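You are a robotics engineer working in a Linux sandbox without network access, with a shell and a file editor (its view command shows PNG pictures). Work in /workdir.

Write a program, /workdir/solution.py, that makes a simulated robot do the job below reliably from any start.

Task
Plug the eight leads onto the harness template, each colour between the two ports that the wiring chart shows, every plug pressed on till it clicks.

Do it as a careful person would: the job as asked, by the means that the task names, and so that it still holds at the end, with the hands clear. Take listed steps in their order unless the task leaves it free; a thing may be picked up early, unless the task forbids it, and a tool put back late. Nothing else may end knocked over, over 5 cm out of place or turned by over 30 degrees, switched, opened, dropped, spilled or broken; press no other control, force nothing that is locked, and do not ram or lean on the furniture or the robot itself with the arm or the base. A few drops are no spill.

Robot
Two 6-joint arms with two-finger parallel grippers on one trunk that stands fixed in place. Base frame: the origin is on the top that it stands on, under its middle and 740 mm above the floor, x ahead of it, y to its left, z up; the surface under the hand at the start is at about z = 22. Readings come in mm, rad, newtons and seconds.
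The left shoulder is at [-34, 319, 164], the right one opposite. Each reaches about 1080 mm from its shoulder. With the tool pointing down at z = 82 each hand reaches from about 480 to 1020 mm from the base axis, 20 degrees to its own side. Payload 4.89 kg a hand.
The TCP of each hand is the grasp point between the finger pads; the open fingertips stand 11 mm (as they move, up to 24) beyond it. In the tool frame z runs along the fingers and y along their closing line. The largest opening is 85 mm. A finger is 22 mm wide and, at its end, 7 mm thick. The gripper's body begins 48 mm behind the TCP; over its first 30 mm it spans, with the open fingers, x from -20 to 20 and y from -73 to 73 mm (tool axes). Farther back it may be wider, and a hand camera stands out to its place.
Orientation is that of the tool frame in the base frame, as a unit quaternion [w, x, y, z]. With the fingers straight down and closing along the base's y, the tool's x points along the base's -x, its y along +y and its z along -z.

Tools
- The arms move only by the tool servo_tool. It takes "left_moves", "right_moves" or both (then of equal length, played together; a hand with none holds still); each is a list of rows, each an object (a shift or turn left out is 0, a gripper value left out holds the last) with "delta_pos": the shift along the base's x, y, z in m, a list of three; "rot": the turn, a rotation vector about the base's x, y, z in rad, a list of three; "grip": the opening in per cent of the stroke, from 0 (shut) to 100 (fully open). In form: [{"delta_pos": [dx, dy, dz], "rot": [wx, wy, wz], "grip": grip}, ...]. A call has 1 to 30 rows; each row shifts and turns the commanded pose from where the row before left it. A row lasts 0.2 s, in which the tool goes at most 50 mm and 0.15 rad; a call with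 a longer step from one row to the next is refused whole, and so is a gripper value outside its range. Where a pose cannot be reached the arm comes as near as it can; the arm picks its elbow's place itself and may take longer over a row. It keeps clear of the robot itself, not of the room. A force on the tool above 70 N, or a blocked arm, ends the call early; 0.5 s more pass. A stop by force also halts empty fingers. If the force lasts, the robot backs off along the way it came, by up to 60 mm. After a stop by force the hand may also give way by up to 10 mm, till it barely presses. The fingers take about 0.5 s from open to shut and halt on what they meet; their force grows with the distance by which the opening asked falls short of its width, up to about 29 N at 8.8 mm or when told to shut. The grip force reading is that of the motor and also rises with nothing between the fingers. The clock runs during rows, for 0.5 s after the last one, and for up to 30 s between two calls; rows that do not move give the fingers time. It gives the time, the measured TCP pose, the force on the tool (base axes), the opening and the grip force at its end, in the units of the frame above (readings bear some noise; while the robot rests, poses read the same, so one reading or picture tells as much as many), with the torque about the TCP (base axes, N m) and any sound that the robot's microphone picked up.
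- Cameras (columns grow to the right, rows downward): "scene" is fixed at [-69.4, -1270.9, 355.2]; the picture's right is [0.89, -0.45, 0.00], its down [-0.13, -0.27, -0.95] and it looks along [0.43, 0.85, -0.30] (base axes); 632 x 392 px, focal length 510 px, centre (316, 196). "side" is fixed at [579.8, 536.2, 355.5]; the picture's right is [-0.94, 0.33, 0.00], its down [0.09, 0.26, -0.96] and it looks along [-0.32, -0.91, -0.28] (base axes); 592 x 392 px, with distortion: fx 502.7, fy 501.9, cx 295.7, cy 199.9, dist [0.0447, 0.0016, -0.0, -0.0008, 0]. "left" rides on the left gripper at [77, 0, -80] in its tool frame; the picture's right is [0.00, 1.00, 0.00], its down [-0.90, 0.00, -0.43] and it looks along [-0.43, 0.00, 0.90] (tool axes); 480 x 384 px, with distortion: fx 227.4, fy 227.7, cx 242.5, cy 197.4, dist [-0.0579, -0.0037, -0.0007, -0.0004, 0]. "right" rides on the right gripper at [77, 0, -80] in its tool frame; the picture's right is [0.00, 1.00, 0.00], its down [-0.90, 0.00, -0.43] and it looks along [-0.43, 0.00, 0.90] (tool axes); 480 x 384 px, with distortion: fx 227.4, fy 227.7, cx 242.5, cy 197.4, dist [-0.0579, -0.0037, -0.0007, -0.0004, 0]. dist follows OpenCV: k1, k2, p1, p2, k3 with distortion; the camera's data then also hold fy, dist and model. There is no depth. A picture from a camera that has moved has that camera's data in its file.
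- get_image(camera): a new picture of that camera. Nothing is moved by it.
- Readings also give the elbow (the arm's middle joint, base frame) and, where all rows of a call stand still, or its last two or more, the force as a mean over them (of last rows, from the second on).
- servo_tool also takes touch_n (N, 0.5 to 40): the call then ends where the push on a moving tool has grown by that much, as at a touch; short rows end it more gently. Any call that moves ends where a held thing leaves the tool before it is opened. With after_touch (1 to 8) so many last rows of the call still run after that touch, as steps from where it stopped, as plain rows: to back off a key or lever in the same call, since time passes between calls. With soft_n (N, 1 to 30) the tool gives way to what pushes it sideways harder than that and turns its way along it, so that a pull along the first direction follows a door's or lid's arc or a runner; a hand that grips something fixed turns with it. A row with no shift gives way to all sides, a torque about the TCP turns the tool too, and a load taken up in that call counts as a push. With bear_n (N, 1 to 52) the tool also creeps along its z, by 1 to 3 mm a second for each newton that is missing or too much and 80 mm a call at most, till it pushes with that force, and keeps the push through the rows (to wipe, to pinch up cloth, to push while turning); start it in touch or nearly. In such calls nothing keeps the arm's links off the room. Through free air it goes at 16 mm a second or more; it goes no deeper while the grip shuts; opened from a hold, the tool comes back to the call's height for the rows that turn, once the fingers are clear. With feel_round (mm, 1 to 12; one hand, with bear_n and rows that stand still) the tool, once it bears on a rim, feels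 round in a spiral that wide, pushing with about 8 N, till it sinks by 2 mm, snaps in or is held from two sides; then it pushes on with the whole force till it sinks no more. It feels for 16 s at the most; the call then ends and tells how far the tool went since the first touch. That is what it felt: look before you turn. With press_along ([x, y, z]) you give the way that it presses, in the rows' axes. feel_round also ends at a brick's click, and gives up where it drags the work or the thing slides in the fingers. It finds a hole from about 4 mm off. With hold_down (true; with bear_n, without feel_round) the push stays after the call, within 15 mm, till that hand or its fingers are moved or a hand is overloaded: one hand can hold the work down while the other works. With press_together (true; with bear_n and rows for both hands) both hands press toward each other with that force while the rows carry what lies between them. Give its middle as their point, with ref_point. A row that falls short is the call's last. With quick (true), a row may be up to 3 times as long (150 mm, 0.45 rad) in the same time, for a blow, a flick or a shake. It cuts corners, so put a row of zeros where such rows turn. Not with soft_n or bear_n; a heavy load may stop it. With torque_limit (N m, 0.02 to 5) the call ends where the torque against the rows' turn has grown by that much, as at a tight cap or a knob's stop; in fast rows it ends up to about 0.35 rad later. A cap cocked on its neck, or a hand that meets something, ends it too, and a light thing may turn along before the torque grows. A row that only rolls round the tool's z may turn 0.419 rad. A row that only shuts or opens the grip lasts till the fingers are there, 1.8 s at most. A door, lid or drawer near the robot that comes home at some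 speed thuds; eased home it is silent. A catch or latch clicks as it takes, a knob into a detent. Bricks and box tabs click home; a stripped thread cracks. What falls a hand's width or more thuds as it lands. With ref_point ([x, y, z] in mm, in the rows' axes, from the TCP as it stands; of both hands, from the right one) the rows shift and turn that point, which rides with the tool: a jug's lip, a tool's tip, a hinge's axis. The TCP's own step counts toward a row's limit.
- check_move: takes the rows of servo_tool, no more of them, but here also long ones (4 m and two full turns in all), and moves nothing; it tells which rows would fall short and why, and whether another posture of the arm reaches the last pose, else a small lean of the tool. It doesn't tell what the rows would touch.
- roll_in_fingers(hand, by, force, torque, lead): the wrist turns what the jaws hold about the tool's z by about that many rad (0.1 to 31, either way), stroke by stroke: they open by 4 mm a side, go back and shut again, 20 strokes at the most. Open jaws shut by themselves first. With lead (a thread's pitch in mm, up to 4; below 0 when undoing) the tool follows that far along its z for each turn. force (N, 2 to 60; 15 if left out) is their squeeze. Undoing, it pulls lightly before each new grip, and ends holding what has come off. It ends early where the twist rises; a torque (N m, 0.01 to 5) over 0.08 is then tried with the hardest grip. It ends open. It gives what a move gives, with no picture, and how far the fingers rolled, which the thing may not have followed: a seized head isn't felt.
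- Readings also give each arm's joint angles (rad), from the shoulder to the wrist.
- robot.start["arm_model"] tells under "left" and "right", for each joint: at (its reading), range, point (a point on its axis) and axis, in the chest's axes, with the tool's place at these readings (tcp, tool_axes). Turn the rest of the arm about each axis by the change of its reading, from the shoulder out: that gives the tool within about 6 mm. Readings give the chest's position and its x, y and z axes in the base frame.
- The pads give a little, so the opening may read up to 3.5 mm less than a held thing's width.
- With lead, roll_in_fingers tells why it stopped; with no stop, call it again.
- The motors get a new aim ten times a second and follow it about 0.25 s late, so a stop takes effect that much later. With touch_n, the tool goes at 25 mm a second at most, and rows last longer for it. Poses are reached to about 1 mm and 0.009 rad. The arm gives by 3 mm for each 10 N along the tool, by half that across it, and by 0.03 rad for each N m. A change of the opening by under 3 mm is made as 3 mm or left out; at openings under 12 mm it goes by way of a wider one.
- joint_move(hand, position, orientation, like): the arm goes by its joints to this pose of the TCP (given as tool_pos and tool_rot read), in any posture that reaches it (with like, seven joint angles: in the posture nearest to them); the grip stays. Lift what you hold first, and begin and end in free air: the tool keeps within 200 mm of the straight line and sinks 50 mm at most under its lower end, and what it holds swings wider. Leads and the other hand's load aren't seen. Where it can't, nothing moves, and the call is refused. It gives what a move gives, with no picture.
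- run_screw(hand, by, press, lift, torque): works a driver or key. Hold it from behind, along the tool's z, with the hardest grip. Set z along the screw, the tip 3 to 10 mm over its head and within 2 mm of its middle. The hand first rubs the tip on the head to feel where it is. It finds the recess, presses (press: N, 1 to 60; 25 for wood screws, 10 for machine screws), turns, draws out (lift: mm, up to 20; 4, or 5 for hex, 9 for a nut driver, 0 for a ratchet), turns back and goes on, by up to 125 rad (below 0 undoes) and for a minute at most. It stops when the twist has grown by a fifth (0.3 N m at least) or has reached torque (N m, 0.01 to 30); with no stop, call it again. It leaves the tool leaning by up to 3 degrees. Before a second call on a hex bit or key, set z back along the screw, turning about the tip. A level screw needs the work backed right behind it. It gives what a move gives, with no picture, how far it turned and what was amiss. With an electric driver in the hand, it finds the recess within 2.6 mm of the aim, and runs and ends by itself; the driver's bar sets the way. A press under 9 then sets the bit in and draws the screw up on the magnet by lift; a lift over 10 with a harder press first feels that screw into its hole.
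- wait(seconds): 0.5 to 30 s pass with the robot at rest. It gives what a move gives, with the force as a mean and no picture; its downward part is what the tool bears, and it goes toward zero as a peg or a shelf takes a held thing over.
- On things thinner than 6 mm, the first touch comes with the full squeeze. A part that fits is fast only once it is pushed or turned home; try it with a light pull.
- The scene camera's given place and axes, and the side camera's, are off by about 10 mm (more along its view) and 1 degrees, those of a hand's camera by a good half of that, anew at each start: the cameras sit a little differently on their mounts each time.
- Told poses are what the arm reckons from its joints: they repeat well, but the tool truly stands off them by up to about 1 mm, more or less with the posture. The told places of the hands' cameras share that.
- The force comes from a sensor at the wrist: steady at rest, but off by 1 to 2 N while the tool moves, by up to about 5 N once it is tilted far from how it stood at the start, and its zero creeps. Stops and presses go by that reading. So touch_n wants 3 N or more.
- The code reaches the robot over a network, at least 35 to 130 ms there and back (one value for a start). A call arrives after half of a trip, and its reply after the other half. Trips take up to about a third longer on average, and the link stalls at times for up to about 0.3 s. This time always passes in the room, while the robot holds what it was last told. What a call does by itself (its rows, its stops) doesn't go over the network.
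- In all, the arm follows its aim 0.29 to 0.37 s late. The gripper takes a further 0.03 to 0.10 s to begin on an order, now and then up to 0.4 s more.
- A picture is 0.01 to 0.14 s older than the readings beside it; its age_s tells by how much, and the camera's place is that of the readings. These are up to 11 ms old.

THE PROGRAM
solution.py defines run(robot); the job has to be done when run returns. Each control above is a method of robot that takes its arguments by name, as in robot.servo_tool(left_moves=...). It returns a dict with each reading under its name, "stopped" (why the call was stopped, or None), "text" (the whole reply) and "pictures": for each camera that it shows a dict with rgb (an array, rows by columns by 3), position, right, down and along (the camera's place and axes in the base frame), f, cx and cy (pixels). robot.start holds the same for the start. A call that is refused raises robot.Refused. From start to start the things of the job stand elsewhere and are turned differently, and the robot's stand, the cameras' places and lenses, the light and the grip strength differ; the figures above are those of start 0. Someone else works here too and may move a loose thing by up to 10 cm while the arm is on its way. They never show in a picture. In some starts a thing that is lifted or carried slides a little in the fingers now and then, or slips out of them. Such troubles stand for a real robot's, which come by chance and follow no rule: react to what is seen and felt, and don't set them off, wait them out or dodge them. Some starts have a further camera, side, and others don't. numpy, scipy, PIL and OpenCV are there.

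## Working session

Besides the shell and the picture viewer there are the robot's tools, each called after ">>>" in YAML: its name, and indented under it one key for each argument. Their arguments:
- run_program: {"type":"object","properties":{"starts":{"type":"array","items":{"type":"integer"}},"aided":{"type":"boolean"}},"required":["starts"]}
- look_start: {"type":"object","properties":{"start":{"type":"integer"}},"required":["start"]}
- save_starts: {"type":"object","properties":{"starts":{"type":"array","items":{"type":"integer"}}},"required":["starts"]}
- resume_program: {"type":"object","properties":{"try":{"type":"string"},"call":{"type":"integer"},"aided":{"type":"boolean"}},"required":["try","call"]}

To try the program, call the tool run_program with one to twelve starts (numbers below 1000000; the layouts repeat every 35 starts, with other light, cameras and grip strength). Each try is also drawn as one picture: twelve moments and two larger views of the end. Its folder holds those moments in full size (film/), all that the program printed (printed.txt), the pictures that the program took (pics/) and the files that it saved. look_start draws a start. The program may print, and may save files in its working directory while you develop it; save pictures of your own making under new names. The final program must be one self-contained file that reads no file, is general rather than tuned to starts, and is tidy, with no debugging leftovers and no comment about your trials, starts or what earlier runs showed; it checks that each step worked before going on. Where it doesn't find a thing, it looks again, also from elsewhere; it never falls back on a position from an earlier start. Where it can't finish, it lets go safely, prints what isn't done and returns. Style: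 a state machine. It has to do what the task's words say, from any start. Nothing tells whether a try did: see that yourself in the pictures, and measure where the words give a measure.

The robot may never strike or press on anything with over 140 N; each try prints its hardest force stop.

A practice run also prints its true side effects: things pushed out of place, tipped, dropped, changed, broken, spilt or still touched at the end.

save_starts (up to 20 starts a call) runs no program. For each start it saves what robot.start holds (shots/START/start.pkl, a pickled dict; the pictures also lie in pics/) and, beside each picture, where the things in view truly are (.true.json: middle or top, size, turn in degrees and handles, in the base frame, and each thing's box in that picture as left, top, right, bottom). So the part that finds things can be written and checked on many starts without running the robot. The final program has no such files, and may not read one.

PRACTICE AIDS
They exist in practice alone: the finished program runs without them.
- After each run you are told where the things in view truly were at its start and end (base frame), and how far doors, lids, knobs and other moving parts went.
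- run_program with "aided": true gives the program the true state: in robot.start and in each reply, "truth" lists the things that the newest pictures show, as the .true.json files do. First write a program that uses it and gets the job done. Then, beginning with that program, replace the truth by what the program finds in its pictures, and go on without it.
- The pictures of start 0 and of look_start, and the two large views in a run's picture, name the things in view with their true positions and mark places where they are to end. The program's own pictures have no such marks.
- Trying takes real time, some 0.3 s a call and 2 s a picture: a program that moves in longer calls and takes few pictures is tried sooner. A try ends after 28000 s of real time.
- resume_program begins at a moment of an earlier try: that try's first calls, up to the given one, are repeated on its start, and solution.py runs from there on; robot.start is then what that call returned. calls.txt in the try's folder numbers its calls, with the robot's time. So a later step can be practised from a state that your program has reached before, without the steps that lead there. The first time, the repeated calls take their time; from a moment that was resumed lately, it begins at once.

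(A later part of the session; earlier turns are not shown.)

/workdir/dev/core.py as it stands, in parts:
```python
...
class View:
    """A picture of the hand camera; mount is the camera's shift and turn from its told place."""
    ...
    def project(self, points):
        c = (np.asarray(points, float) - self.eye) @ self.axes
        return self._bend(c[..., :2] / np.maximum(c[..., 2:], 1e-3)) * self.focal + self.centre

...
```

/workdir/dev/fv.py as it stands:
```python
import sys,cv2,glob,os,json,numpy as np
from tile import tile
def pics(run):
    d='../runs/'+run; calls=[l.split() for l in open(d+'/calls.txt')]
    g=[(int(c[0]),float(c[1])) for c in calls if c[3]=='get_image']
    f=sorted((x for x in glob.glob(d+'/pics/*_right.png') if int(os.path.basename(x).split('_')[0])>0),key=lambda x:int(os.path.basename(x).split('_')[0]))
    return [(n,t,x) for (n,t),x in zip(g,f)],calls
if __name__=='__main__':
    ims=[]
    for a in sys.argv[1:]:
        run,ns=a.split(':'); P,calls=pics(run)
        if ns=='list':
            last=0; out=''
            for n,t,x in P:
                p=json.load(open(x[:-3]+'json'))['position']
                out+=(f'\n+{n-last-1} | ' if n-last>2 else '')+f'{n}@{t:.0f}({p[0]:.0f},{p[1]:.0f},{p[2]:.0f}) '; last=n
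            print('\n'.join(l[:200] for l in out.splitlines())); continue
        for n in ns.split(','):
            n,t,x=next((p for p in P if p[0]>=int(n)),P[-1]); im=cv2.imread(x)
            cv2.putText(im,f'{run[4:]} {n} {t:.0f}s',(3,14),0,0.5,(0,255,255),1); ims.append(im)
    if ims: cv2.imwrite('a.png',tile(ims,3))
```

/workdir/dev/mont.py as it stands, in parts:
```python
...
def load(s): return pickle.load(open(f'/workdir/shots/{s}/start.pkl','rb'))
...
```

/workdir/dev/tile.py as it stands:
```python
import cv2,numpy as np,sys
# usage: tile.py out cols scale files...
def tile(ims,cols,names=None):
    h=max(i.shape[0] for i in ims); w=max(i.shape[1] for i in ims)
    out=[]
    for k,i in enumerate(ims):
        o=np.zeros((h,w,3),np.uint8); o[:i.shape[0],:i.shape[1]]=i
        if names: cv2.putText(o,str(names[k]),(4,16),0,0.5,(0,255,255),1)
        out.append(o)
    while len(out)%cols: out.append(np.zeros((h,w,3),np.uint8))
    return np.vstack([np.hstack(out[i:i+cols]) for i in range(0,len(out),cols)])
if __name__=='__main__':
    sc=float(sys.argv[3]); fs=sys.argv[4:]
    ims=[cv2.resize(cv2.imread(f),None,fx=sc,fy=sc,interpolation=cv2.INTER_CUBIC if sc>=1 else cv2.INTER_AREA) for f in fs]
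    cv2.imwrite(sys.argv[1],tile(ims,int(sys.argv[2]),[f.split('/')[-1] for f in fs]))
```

View /workdir/dev/a.png

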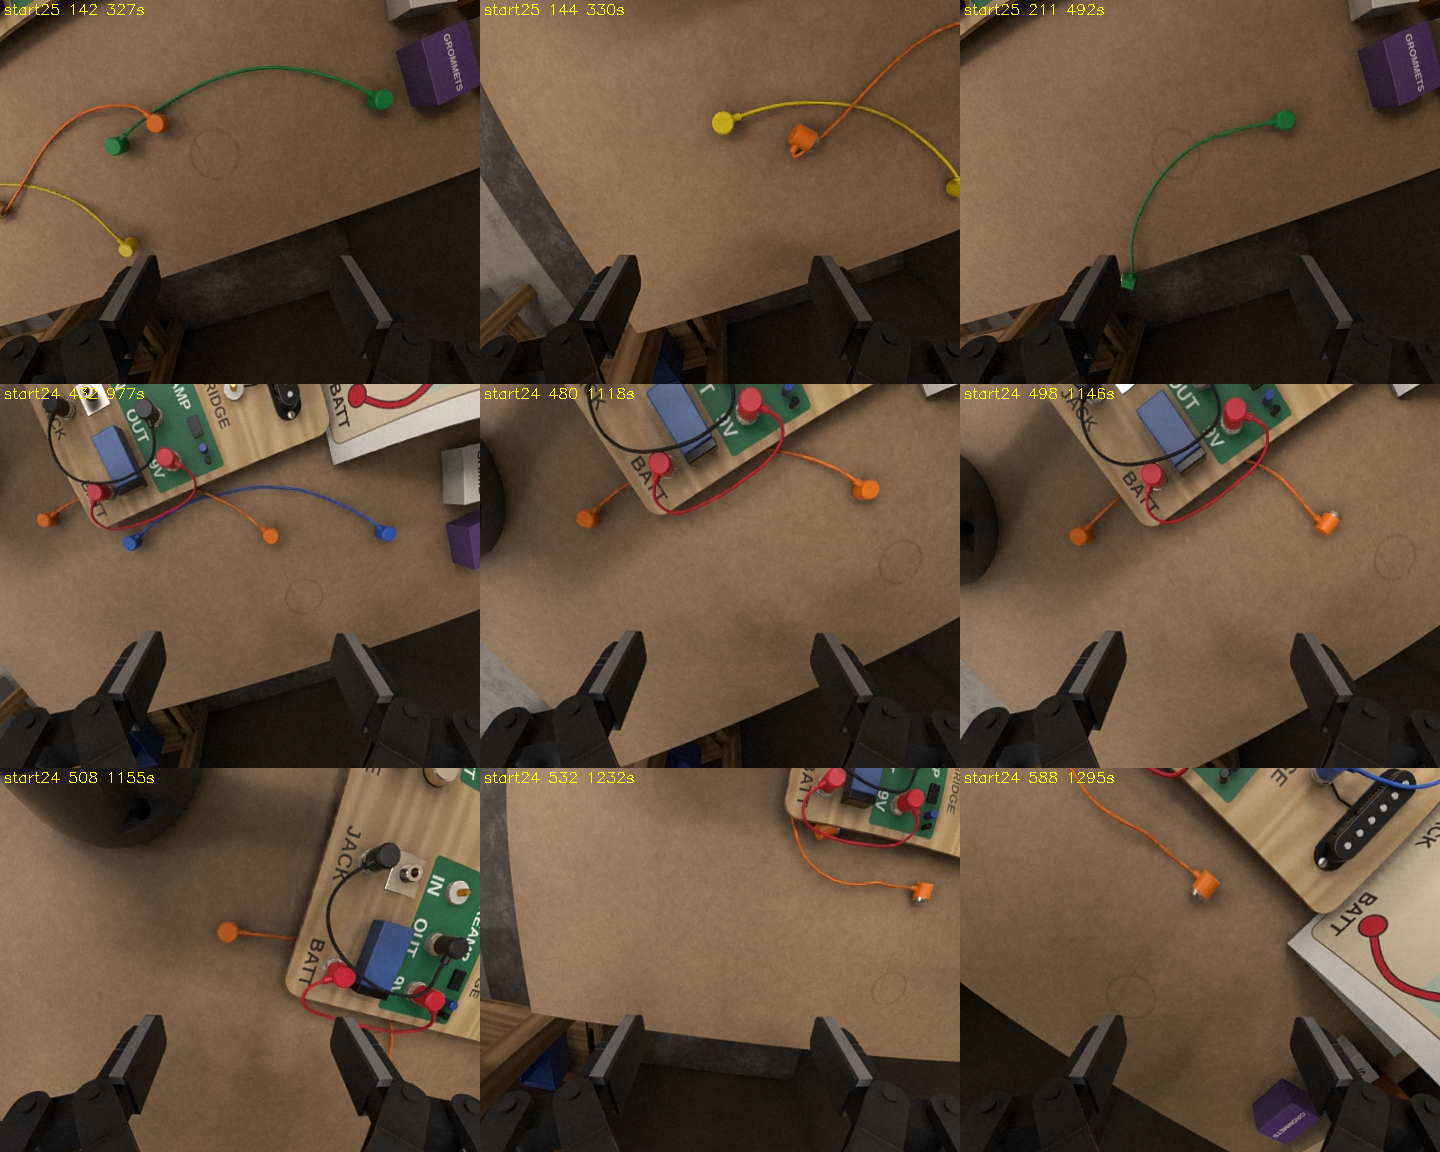

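```bash
cd /workdir/dev; cat > fz.py <<'EOF'
import sys,cv2,json,numpy as np
from fv import pics
from tile import tile
from core import View
# fz.py run x,y,z half n,n,n
run=sys.argv[1]; p=np.array(sys.argv[2].split(','),float); h=int(sys.argv[3]); P,_=pics(run); ims=[]
for n in sys.argv[4].split(','):
    n,t,x=next((q for q in P if q[0]>=int(n)),P[-1]); im=cv2.imread(x); d=json.load(open(x[:-3]+'json')); d['rgb']=im
    c=View(d).project(p); M=np.array([[180/h,0,180-c[0]*180/h],[0,180/h,180-c[1]*180/h]])
    im=cv2.warpAffine(im,M,(360,360),flags=cv2.INTER_CUBIC); cv2.putText(im,f'{n} {t:.0f}s',(3,14),0,0.5,(0,255,255),1); ims.append(im)
cv2.imwrite('a.png',tile(ims,4))
EOF
python fz.py 037_start24 275,-570,10 60 532,536,548,550,552,554,556,558; python fv.py 037_start24:list | sed -n 20,21p; python - <<'EOF'
from fv import *
P,_=pics('037_start24')
for n,t,x in P:
    if 531<n<590: print(n,json.load(open(x[:-3]+'json'))['position'],end=' ')
EOF
echo; python fv.py 037_start28:list | cut -c1-135 | sed -n 8,80p
```

```text
+15 | 456@1054(482,-77,200) 458@1056(526,-41,177) 460@1057(438,-41,144) 462@1060(423,-173,176) 
+17 | 480@1118(304,-590,230) 482@1120(344,-611,176) 484@1122(476,-685,146) 486@1124(477,-607,145) 
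532 [198.9, -641.7, 269.6] 534 [418.0, -478.4, 232.7] 536 [315.0, -479.5, 232.4] 538 [313.5, -293.1, 232.5] 540 [419.6, -292.0, 232.6] 542 [411.8, -528.7, 176.2] 544 [334.8, -623.7, 176.5] 546 [486.3, -612.6, 144.4] 548 [491.2, -59.9, 266.9] 550 [371.9, -71.3, 271.6] 552 [221.9, -70.5, 270.8] 554 [336.8, -385.6, 271.0] 556 [221.0, -701.1, 270.5] 558 [372.4, -699.7, 271.4] 560 [491.6, -720.9, 266.1] 562 [456.1, -686.9, 176.4] 564 [402.1, -528.6, 176.7] 566 [355.1, -603.2, 144.9] 568 [458.3, -685.6, 175.4] 570 [397.5, -529.9, 177.1] 572 [354.2, -605.5, 144.6] 574 [129.1, -853.9, 176.9] 576 [45.0, -881.0, 144.9] 578 [76.0, -995.3, 145.3] 580 [212.8, -660.9, 160.3] 582 [369.2, -598.6, 176.3] 584 [279.3, -560.3, 201.2] 588 [423.7, -611.5, 199.7] 
+14 | 195@405(138,-106,201) 197@407(87,-130,176) 199@409(154,-199,176) 201@411(194,-51,145) 
+15 | 217@447(226,-72,197) 219@448(153,-105,176) 221@450(237,-153,176) 223@452(235,14,176) 
+15 | 239@504(399,-752,230) 241@505(365,-773,176) 243@507(289,-730,145) 245@509(223,-828,145) 
+14 | 260@570(381,-70,201) 262@572(465,-10,176) 264@573(342,9,176) 266@575(427,-117,145) 
+15 | 282@624(291,-685,200) 
+2 | 285@631(380,-475,232) 287@634(260,-475,234) 289@636(260,-289,233) 291@638(365,-288,233) 
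+11 | 303@670(266,-693,200) 305@671(268,-766,176) 307@673(314,-664,145) 309@675(185,-663,145) 311@677(184,-679,161) 313@679(359,-699,14
+10 | 326@700(223,-739,200) 328@702(257,-811,176) 330@703(290,-690,177) 332@705(142,-768,176) 334@707(193,-721,161) 336@709(376,-708,17
+16 | 355@758(319,-743,200) 357@759(314,-759,175) 359@760(289,-673,145) 361@762(174,-701,145) 
+14 | 376@811(276,-696,201) 378@812(264,-752,175) 380@814(374,-694,177) 382@816(217,-637,176) 
+15 | 398@855(260,-697,196) 400@856(328,-653,177) 402@858(198,-673,144) 404@860(294,-762,144) 
+16 | 421@894(371,-658,162) 423@896(404,-847,177) 425@897(478,-786,176) 427@903(258,-5,161) 429@905(211,86,151) 431@906(107,66,176) 433
+10 | 448@936(495,-664,176) 450@937(383,-653,146) 452@939(390,-786,178) 454@946(201,58,179) 456@948(211,90,162) 458@949(183,96,161) 460
+17 | 482@1011(340,-726,198) 484@1012(369,-751,176) 486@1013(313,-672,176) 488@1015(218,-763,145) 490@1018(304,-722,161) 492@1019(476,-
+18 | 513@1075(237,-748,198) 515@1076(255,-785,175) 517@1077(265,-689,176) 519@1079(125,-722,145) 521@1082(210,-725,161) 523@1084(391,-
+14 | 540@1137(299,-625,202) 542@1141(283,-530,175) 544@1143(225,-597,145) 546@1146(314,-694,176) 
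+19 | 566@1186(315,-598,201) 568@1187(389,-585,176) 570@1189(305,-535,176) 572@1191(254,-657,145) 
+11 | 584@1226(210,-708,321) 586@1228(355,-677,161) 588@1230(503,-753,176) 590@1233(506,-609,177) 
+47 | 638@1364(378,-659,201) 640@1367(454,-671,176) 642@1369(357,-584,145) 644@1370(326,-697,145) 
+19 | 664@1431(380,-475,233) 666@1434(260,-474,233) 668@1436(260,-289,233) 670@1438(367,-288,233) 
+15 | 686@1473(381,-475,233) 688@1476(260,-475,233) 690@1478(260,-289,233) 692@1480(365,-288,233) 694@1484(403,-551,202) 696@1485(319,-
+3 | 746@1550(408,-573,200) 748@1555(380,-475,234) 750@1558(260,-474,233) 752@1561(262,-289,233) 754@1563(364,-289,232) 756@1568(466,-5
+3 | 790@1610(216,-721,200) 792@1612(193,-735,177) 794@1614(134,-670,144) 796@1615(42,-745,146) 798@1618(214,-702,160) 800@1620(389,-72
+13 | 816@1647(106,-743,200) 818@1652(247,-557,231) 820@1654(311,-560,177) 822@1656(468,-616,176) 824@1658(441,-534,146) 
+10 | 835@1685(279,-584,271) 837@1688(299,-596,177) 839@1689(325,-679,144) 841@1692(455,-656,176) 
+11 | 853@1717(264,-574,231) 855@1718(287,-616,176) 857@1720(402,-716,145) 859@1722(416,-640,145) 861@1724(222,-549,161) 863@1726(39,-5
+22 | 886@1810(160,-636,200) 888@1814(466,-57,272) 890@1816(318,-67,271) 892@1818(167,-67,272) 894@1821(283,-382,271) 896@1823(168,-697
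+27 | 940@1990(390,-102,199) 942@1994(380,-474,233) 944@1997(261,-475,233) 946@1999(261,-289,233) 948@2001(365,-288,234) 950@2005(466,-
+6 | 975@2037(382,-140,201) 977@2039(447,-90,176) 979@2041(297,-74,145) 981@2043(328,-146,145) 983@2045(328,-104,176) 985@2047(329,-192
+15 | 1003@2078(380,-96,196) 1005@2079(348,-110,176) 1007@2081(441,-82,175) 1009@2082(387,53,177) 
+14 | 1024@2147(411,-63,200) 1026@2150(380,-474,233) 1028@2153(259,-476,233) 1030@2155(260,-289,233) 1032@2157(366,-289,232) 1034@2161(
+11 | 1056@2204(362,-86,200) 1058@2206(347,-42,176) 1060@2208(216,-146,176) 1062@2209(301,-165,145) 
+18 | 1081@2247(239,-89,200) 1083@2248(320,-137,176) 1085@2250(282,3,176) 1087@2252(232,-140,145) 
+41 | 1129@2398(211,-88,201) 1131@2400(181,-16,176) 1133@2401(138,-130,176) 1135@2403(293,-69,176) 
+15 | 1151@2439(206,-94,201) 1153@2441(300,-120,176) 1155@2442(233,-15,176) 1157@2444(195,-162,144) 
+22 | 1180@2513(230,-722,200) 1182@2515(217,-735,176) 1184@2516(161,-668,145) 1186@2518(65,-739,145) 1188@2521(218,-707,161) 1190@2522(
+15 | 1208@2558(206,-708,197) 1210@2559(219,-730,176) 1212@2561(157,-667,145) 1214@2563(68,-744,145) 1216@2565(175,-708,161) 1218@2567(
+15 | 1236@2627(386,-75,201) 1238@2629(412,-24,176) 1240@2631(328,-55,145) 1242@2632(394,-168,145) 
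+18 | 1261@2680(380,-475,233) 1263@2682(260,-475,233) 1265@2685(260,-288,233) 1267@2686(365,-288,232) 1269@2691(466,-57,271) 1271@2693(
+3 | 1303@2733(381,-476,233) 1305@2736(260,-475,233) 1307@2739(259,-289,233) 1309@2740(366,-288,233) 1311@2745(468,-57,272) 1313@2747(3
+3 | 1345@2785(381,-475,234) 1347@2788(260,-474,233) 1349@2790(260,-289,233) 1351@2792(365,-288,233) 1353@2797(467,-57,271) 1355@2799(3
+3 | 1387@2838(380,-474,233) 1389@2840(261,-474,234) 1391@2843(259,-289,233) 1393@2844(366,-288,233) 1395@2849(467,-57,271) 1397@2851(3
```

View /workdir/dev/a.png

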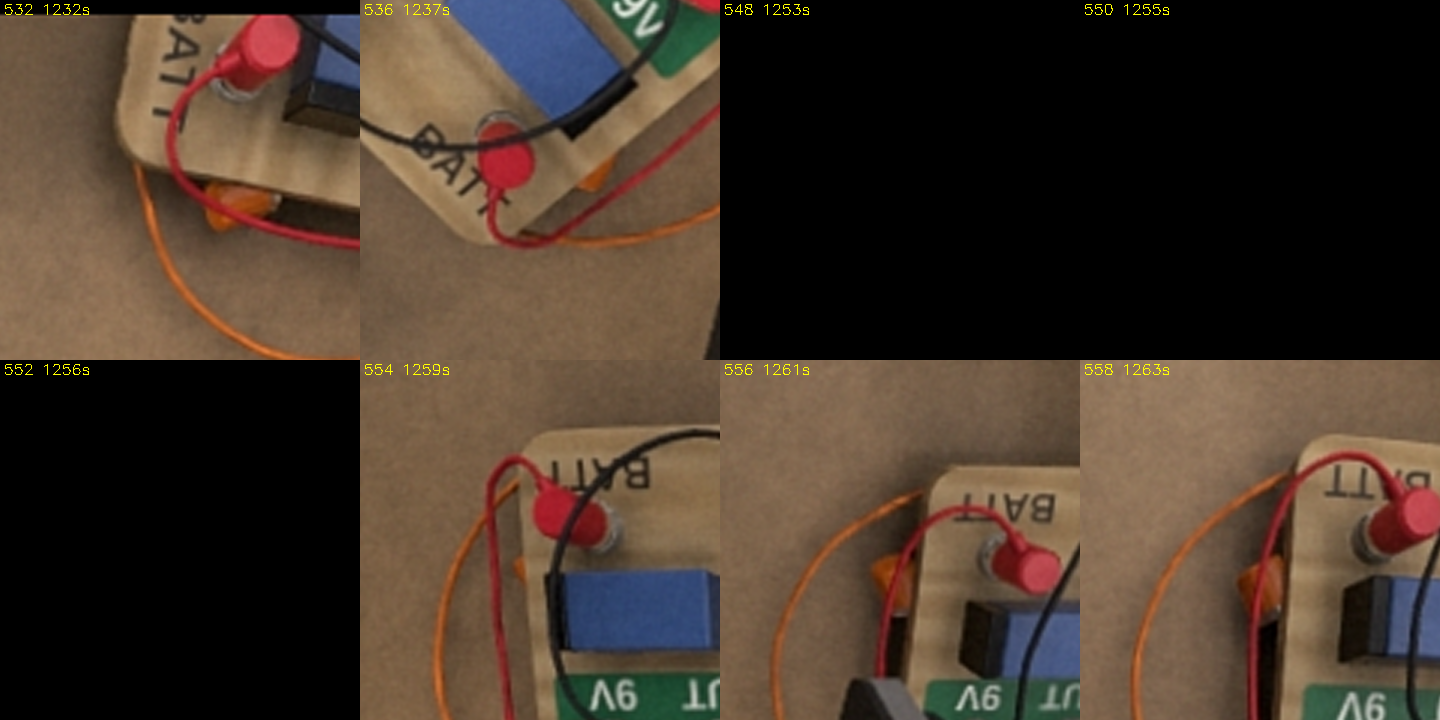

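```bash
cd /workdir; ls; ls runs | tail -20; wc -l dev/parts/*; cat dev/parts/p1_base.py
```

```text
dev
pics
runs
shots
solution.py
start0
036_start357
036_start358
036_start359
036_start360
036_start362
036_start363
036_start365
036_start366
037_start20
037_start21
037_start22
037_start23
037_start24
037_start25
037_start26
037_start27
037_start28
037_start29
037_start30
037_start31
   159 dev/parts/p1_base.py
   272 dev/parts/p2_colour.py
   183 dev/parts/p3_board.py
   289 dev/parts/p4_arm.py
   294 dev/parts/p5_look.py
   503 dev/parts/p6_plan.py
   591 dev/parts/p7_job.py
  2291 total
"""Plugs the eight leads onto the harness template as the wiring chart shows.

Lengths are in mm, angles in degrees unless a name says otherwise, places in the base frame.
The right hand does the work and its camera the looking; the left hand keeps out of the way.
A pose is [x, y, z, yaw, pitch] of the point midway between the shut fingertips.
"""
import contextlib
import itertools
from dataclasses import dataclass, field
from enum import Enum, auto

import cv2
import numpy as np
from scipy.ndimage import gaussian_filter1d, map_coordinates
from scipy.optimize import brentq, least_squares, linear_sum_assignment
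from scipy.spatial.transform import Rotation

# ---------------------------------------------------------------- the things

# Template, in its own frame: origin in the middle of its top, x toward the pickups.
PORTS = {
    "battery": (-96, -156), "jack": (-96, -72), "tone": (-96, 6),
    "volume out": (-96, 72), "volume t": (-96, 114), "volume in": (-96, 156),
    "preamp 9v": (-20, -156), "preamp out": (-20, -114), "preamp in": (-20, -72),
    "switch out": (-20, 30), "switch b": (-20, 72), "switch m": (-20, 114), "switch n": (-20, 156),
    "bridge": (58, -122), "middle": (58, 0), "neck": (58, 122),
}
OUTLINE = (-131, 132, -186, 186)
PANELS = [(-124, -52, 50, 178), (-46, 26, 8, 178), (-46, 26, -178, -50)]
PARTS = [(-80, -52, -167, -109), (-80, -53, -86, -57), (-78, -54, -6, 18), (-78, -54, 66, 90),
         (7, 21, 40, 102), (7, 20, -172, -127),
         (87, 113, -164, -80), (87, 113, -42, 42), (87, 113, 80, 164)]
LEVER = (10, 18, 66, 76)
FOOT = (-106.0, -160.0, 0.0)   # the near one on the right; a cord may run behind it, under the template
BOARD_TOP, PARTS_TOP, LEVER_TOP = 22.0, 41.0, 52.0
DISC_RADIUS, DISC_TOP, PIN_TOP = 9.0, 26.0, 34.1

# Plug: heights count from its mouth; the cord leaves it sideways through a stub.
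RADIUS, HEIGHT, COLLAR_RADIUS, COLLAR_HEIGHT = 8.0, 20.0, 7.0, 4.0
BODY_MIDDLE = (HEIGHT + COLLAR_HEIGHT) / 2
STUB_HEIGHT, STUB_RADIUS, STUB_REACH, CORD_RADIUS = 13.0, 2.3, 14.0, 1.3

# Lead: how much longer it is than its ports are apart, how far out its hanging end swings from the held one,
# how far that end is dragged to stand it up, and how far it is eased back once it has been pulled straight.
SLACK, OVERHANG, DRAG, EASE = 108.0, 37.0, 30.0, 12.0

# Gripper.
TIP, STROKE, FINGER_HALF_WIDTH, FINGER_THICKNESS = 24.3, 85.0, 11.0, 7.0
UP = np.array([0.0, 0.0, 1.0])

RELEASE = 26.0                             # the opening that lets go of a plug
HOVER = 36.0                               # the height of a plug's mouth over its port before it goes on
STRETCH_HEIGHT = 42.0                      # and over the bench while its cord is pulled straight
ARCHES = 88.0                              # the height at which the fingers pass over the cords on the template
PUSH, HARDEST_PUSH = 32.0, 48.0            # N: on a plug in the fingers, and on its top
PATIENCE, ALL_PATIENCE = 20, 70            # the setbacks after which a lead is left, and the whole job
PARKED = np.array([400.0, 400.0, 380.0])   # where the left hand waits


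# ---------------------------------------------------------------- geometry

def unit(v):
    return v / (np.linalg.norm(v, axis=-1, keepdims=True) + 1e-9)


def wrap(angle):
    return (angle + 180.0) % 360.0 - 180.0


def heading(v):
    return np.degrees(np.arctan2(v[..., 1], v[..., 0]))


def level(angle):
    """The horizontal unit vector with that heading."""
    a = np.radians(angle)
    return np.stack([np.cos(a), np.sin(a), np.zeros_like(a)], -1)


def spin(angle):
    return Rotation.from_euler("z", angle, degrees=True).as_matrix()


def tool_axes(pose):
    """Columns x, y, z of the tool. With pitch above 0 the wrist leans toward the yaw's heading."""
    pose = np.asarray(pose, float)
    ahead, pitch = level(pose[..., 3]), np.radians(pose[..., 4:5])
    return np.stack([-ahead * np.cos(pitch) + UP * np.sin(pitch), np.cross(UP, ahead),
                     -ahead * np.sin(pitch) - UP * np.cos(pitch)], -1)


def shifted(pose, by):
    return np.r_[pose[:3] + by, pose[3:]]


def segment_distance(points, a, b):
    along = b - a
    share = np.clip(((points - a) * along).sum(-1) / ((along * along).sum(-1) + 1e-9), 0, 1)
    return np.linalg.norm(points - a - share[..., None] * along, axis=-1)


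def ramp(value, low, high):
    return np.clip((value - low) / (high - low), 0, 1)


def disc(radius):
    r = int(np.ceil(radius))
    return (np.hypot(*np.mgrid[-r:r + 1, -r:r + 1]) <= radius + 0.01).astype(np.uint8)


class View:
    """A picture of the hand camera; mount is the camera's shift and turn from its told place."""

    def __init__(self, picture, mount=None):
        self.picture, self.rgb = picture, picture["rgb"]
        u, _, vt = np.linalg.svd(np.array([picture[k] for k in ("right", "down", "along")], float).T)
        mount = np.zeros(6) if mount is None else mount
        self.eye = np.array(picture["position"], float) + u @ vt @ mount[:3]
        self.axes = u @ vt @ Rotation.from_rotvec(mount[3:]).as_matrix()
        self.focal = np.array([picture["f"], picture.get("fy", picture["f"])])
        self.centre = np.array([picture["cx"], picture["cy"]])
        self.lens = np.array(picture.get("dist", np.zeros(5)), float)

    def _bend(self, p):
        k1, k2, p1, p2, k3 = self.lens
        x, y = p[..., 0], p[..., 1]
        r2 = np.minimum(x * x + y * y, 3.0)
        gain = 1 + r2 * (k1 + r2 * (k2 + r2 * k3))
        return np.stack([x * gain + 2 * p1 * x * y + p2 * (r2 + 2 * x * x),
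                         y * gain + 2 * p2 * x * y + p1 * (r2 + 2 * y * y)], -1)

    def project(self, points):
        c = (np.asarray(points, float) - self.eye) @ self.axes
        return self._bend(c[..., :2] / np.maximum(c[..., 2:], 1e-3)) * self.focal + self.centre

    def ray(self, pixels):
        bent = (np.asarray(pixels, float) - self.centre) / self.focal
        p = bent
        for _ in range(10):
            p = p + bent - self._bend(p)
        return unit(np.concatenate([p, np.ones_like(p[..., :1])], -1) @ self.axes.T)

    def at_height(self, pixels, z):
        ray = self.ray(pixels)
        return self.eye + ray * (z - self.eye[2]) / ray[..., 2:]

    def sample(self, points, image=None):
        """The picture's values at a grid of points."""
        pixels = np.clip(self.project(points), -9, 999).astype(np.float32)
        image = self.rgb if image is None else image
        return cv2.remap(image, pixels[..., 0], pixels[..., 1], cv2.INTER_LINEAR)

    def shows(self, points):
        """Whether points fall in the part of the picture that the open fingers leave free."""
        column, row = np.moveaxis(self.project(points), -1, 0)
        height, width = self.rgb.shape[:2]
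        free = (row < 212) | ((row < 340) & (abs(column - self.centre[0]) < 55))
        return free & (row > 2) & (row < height - 3) & (column > 2) & (column < width - 3)
```

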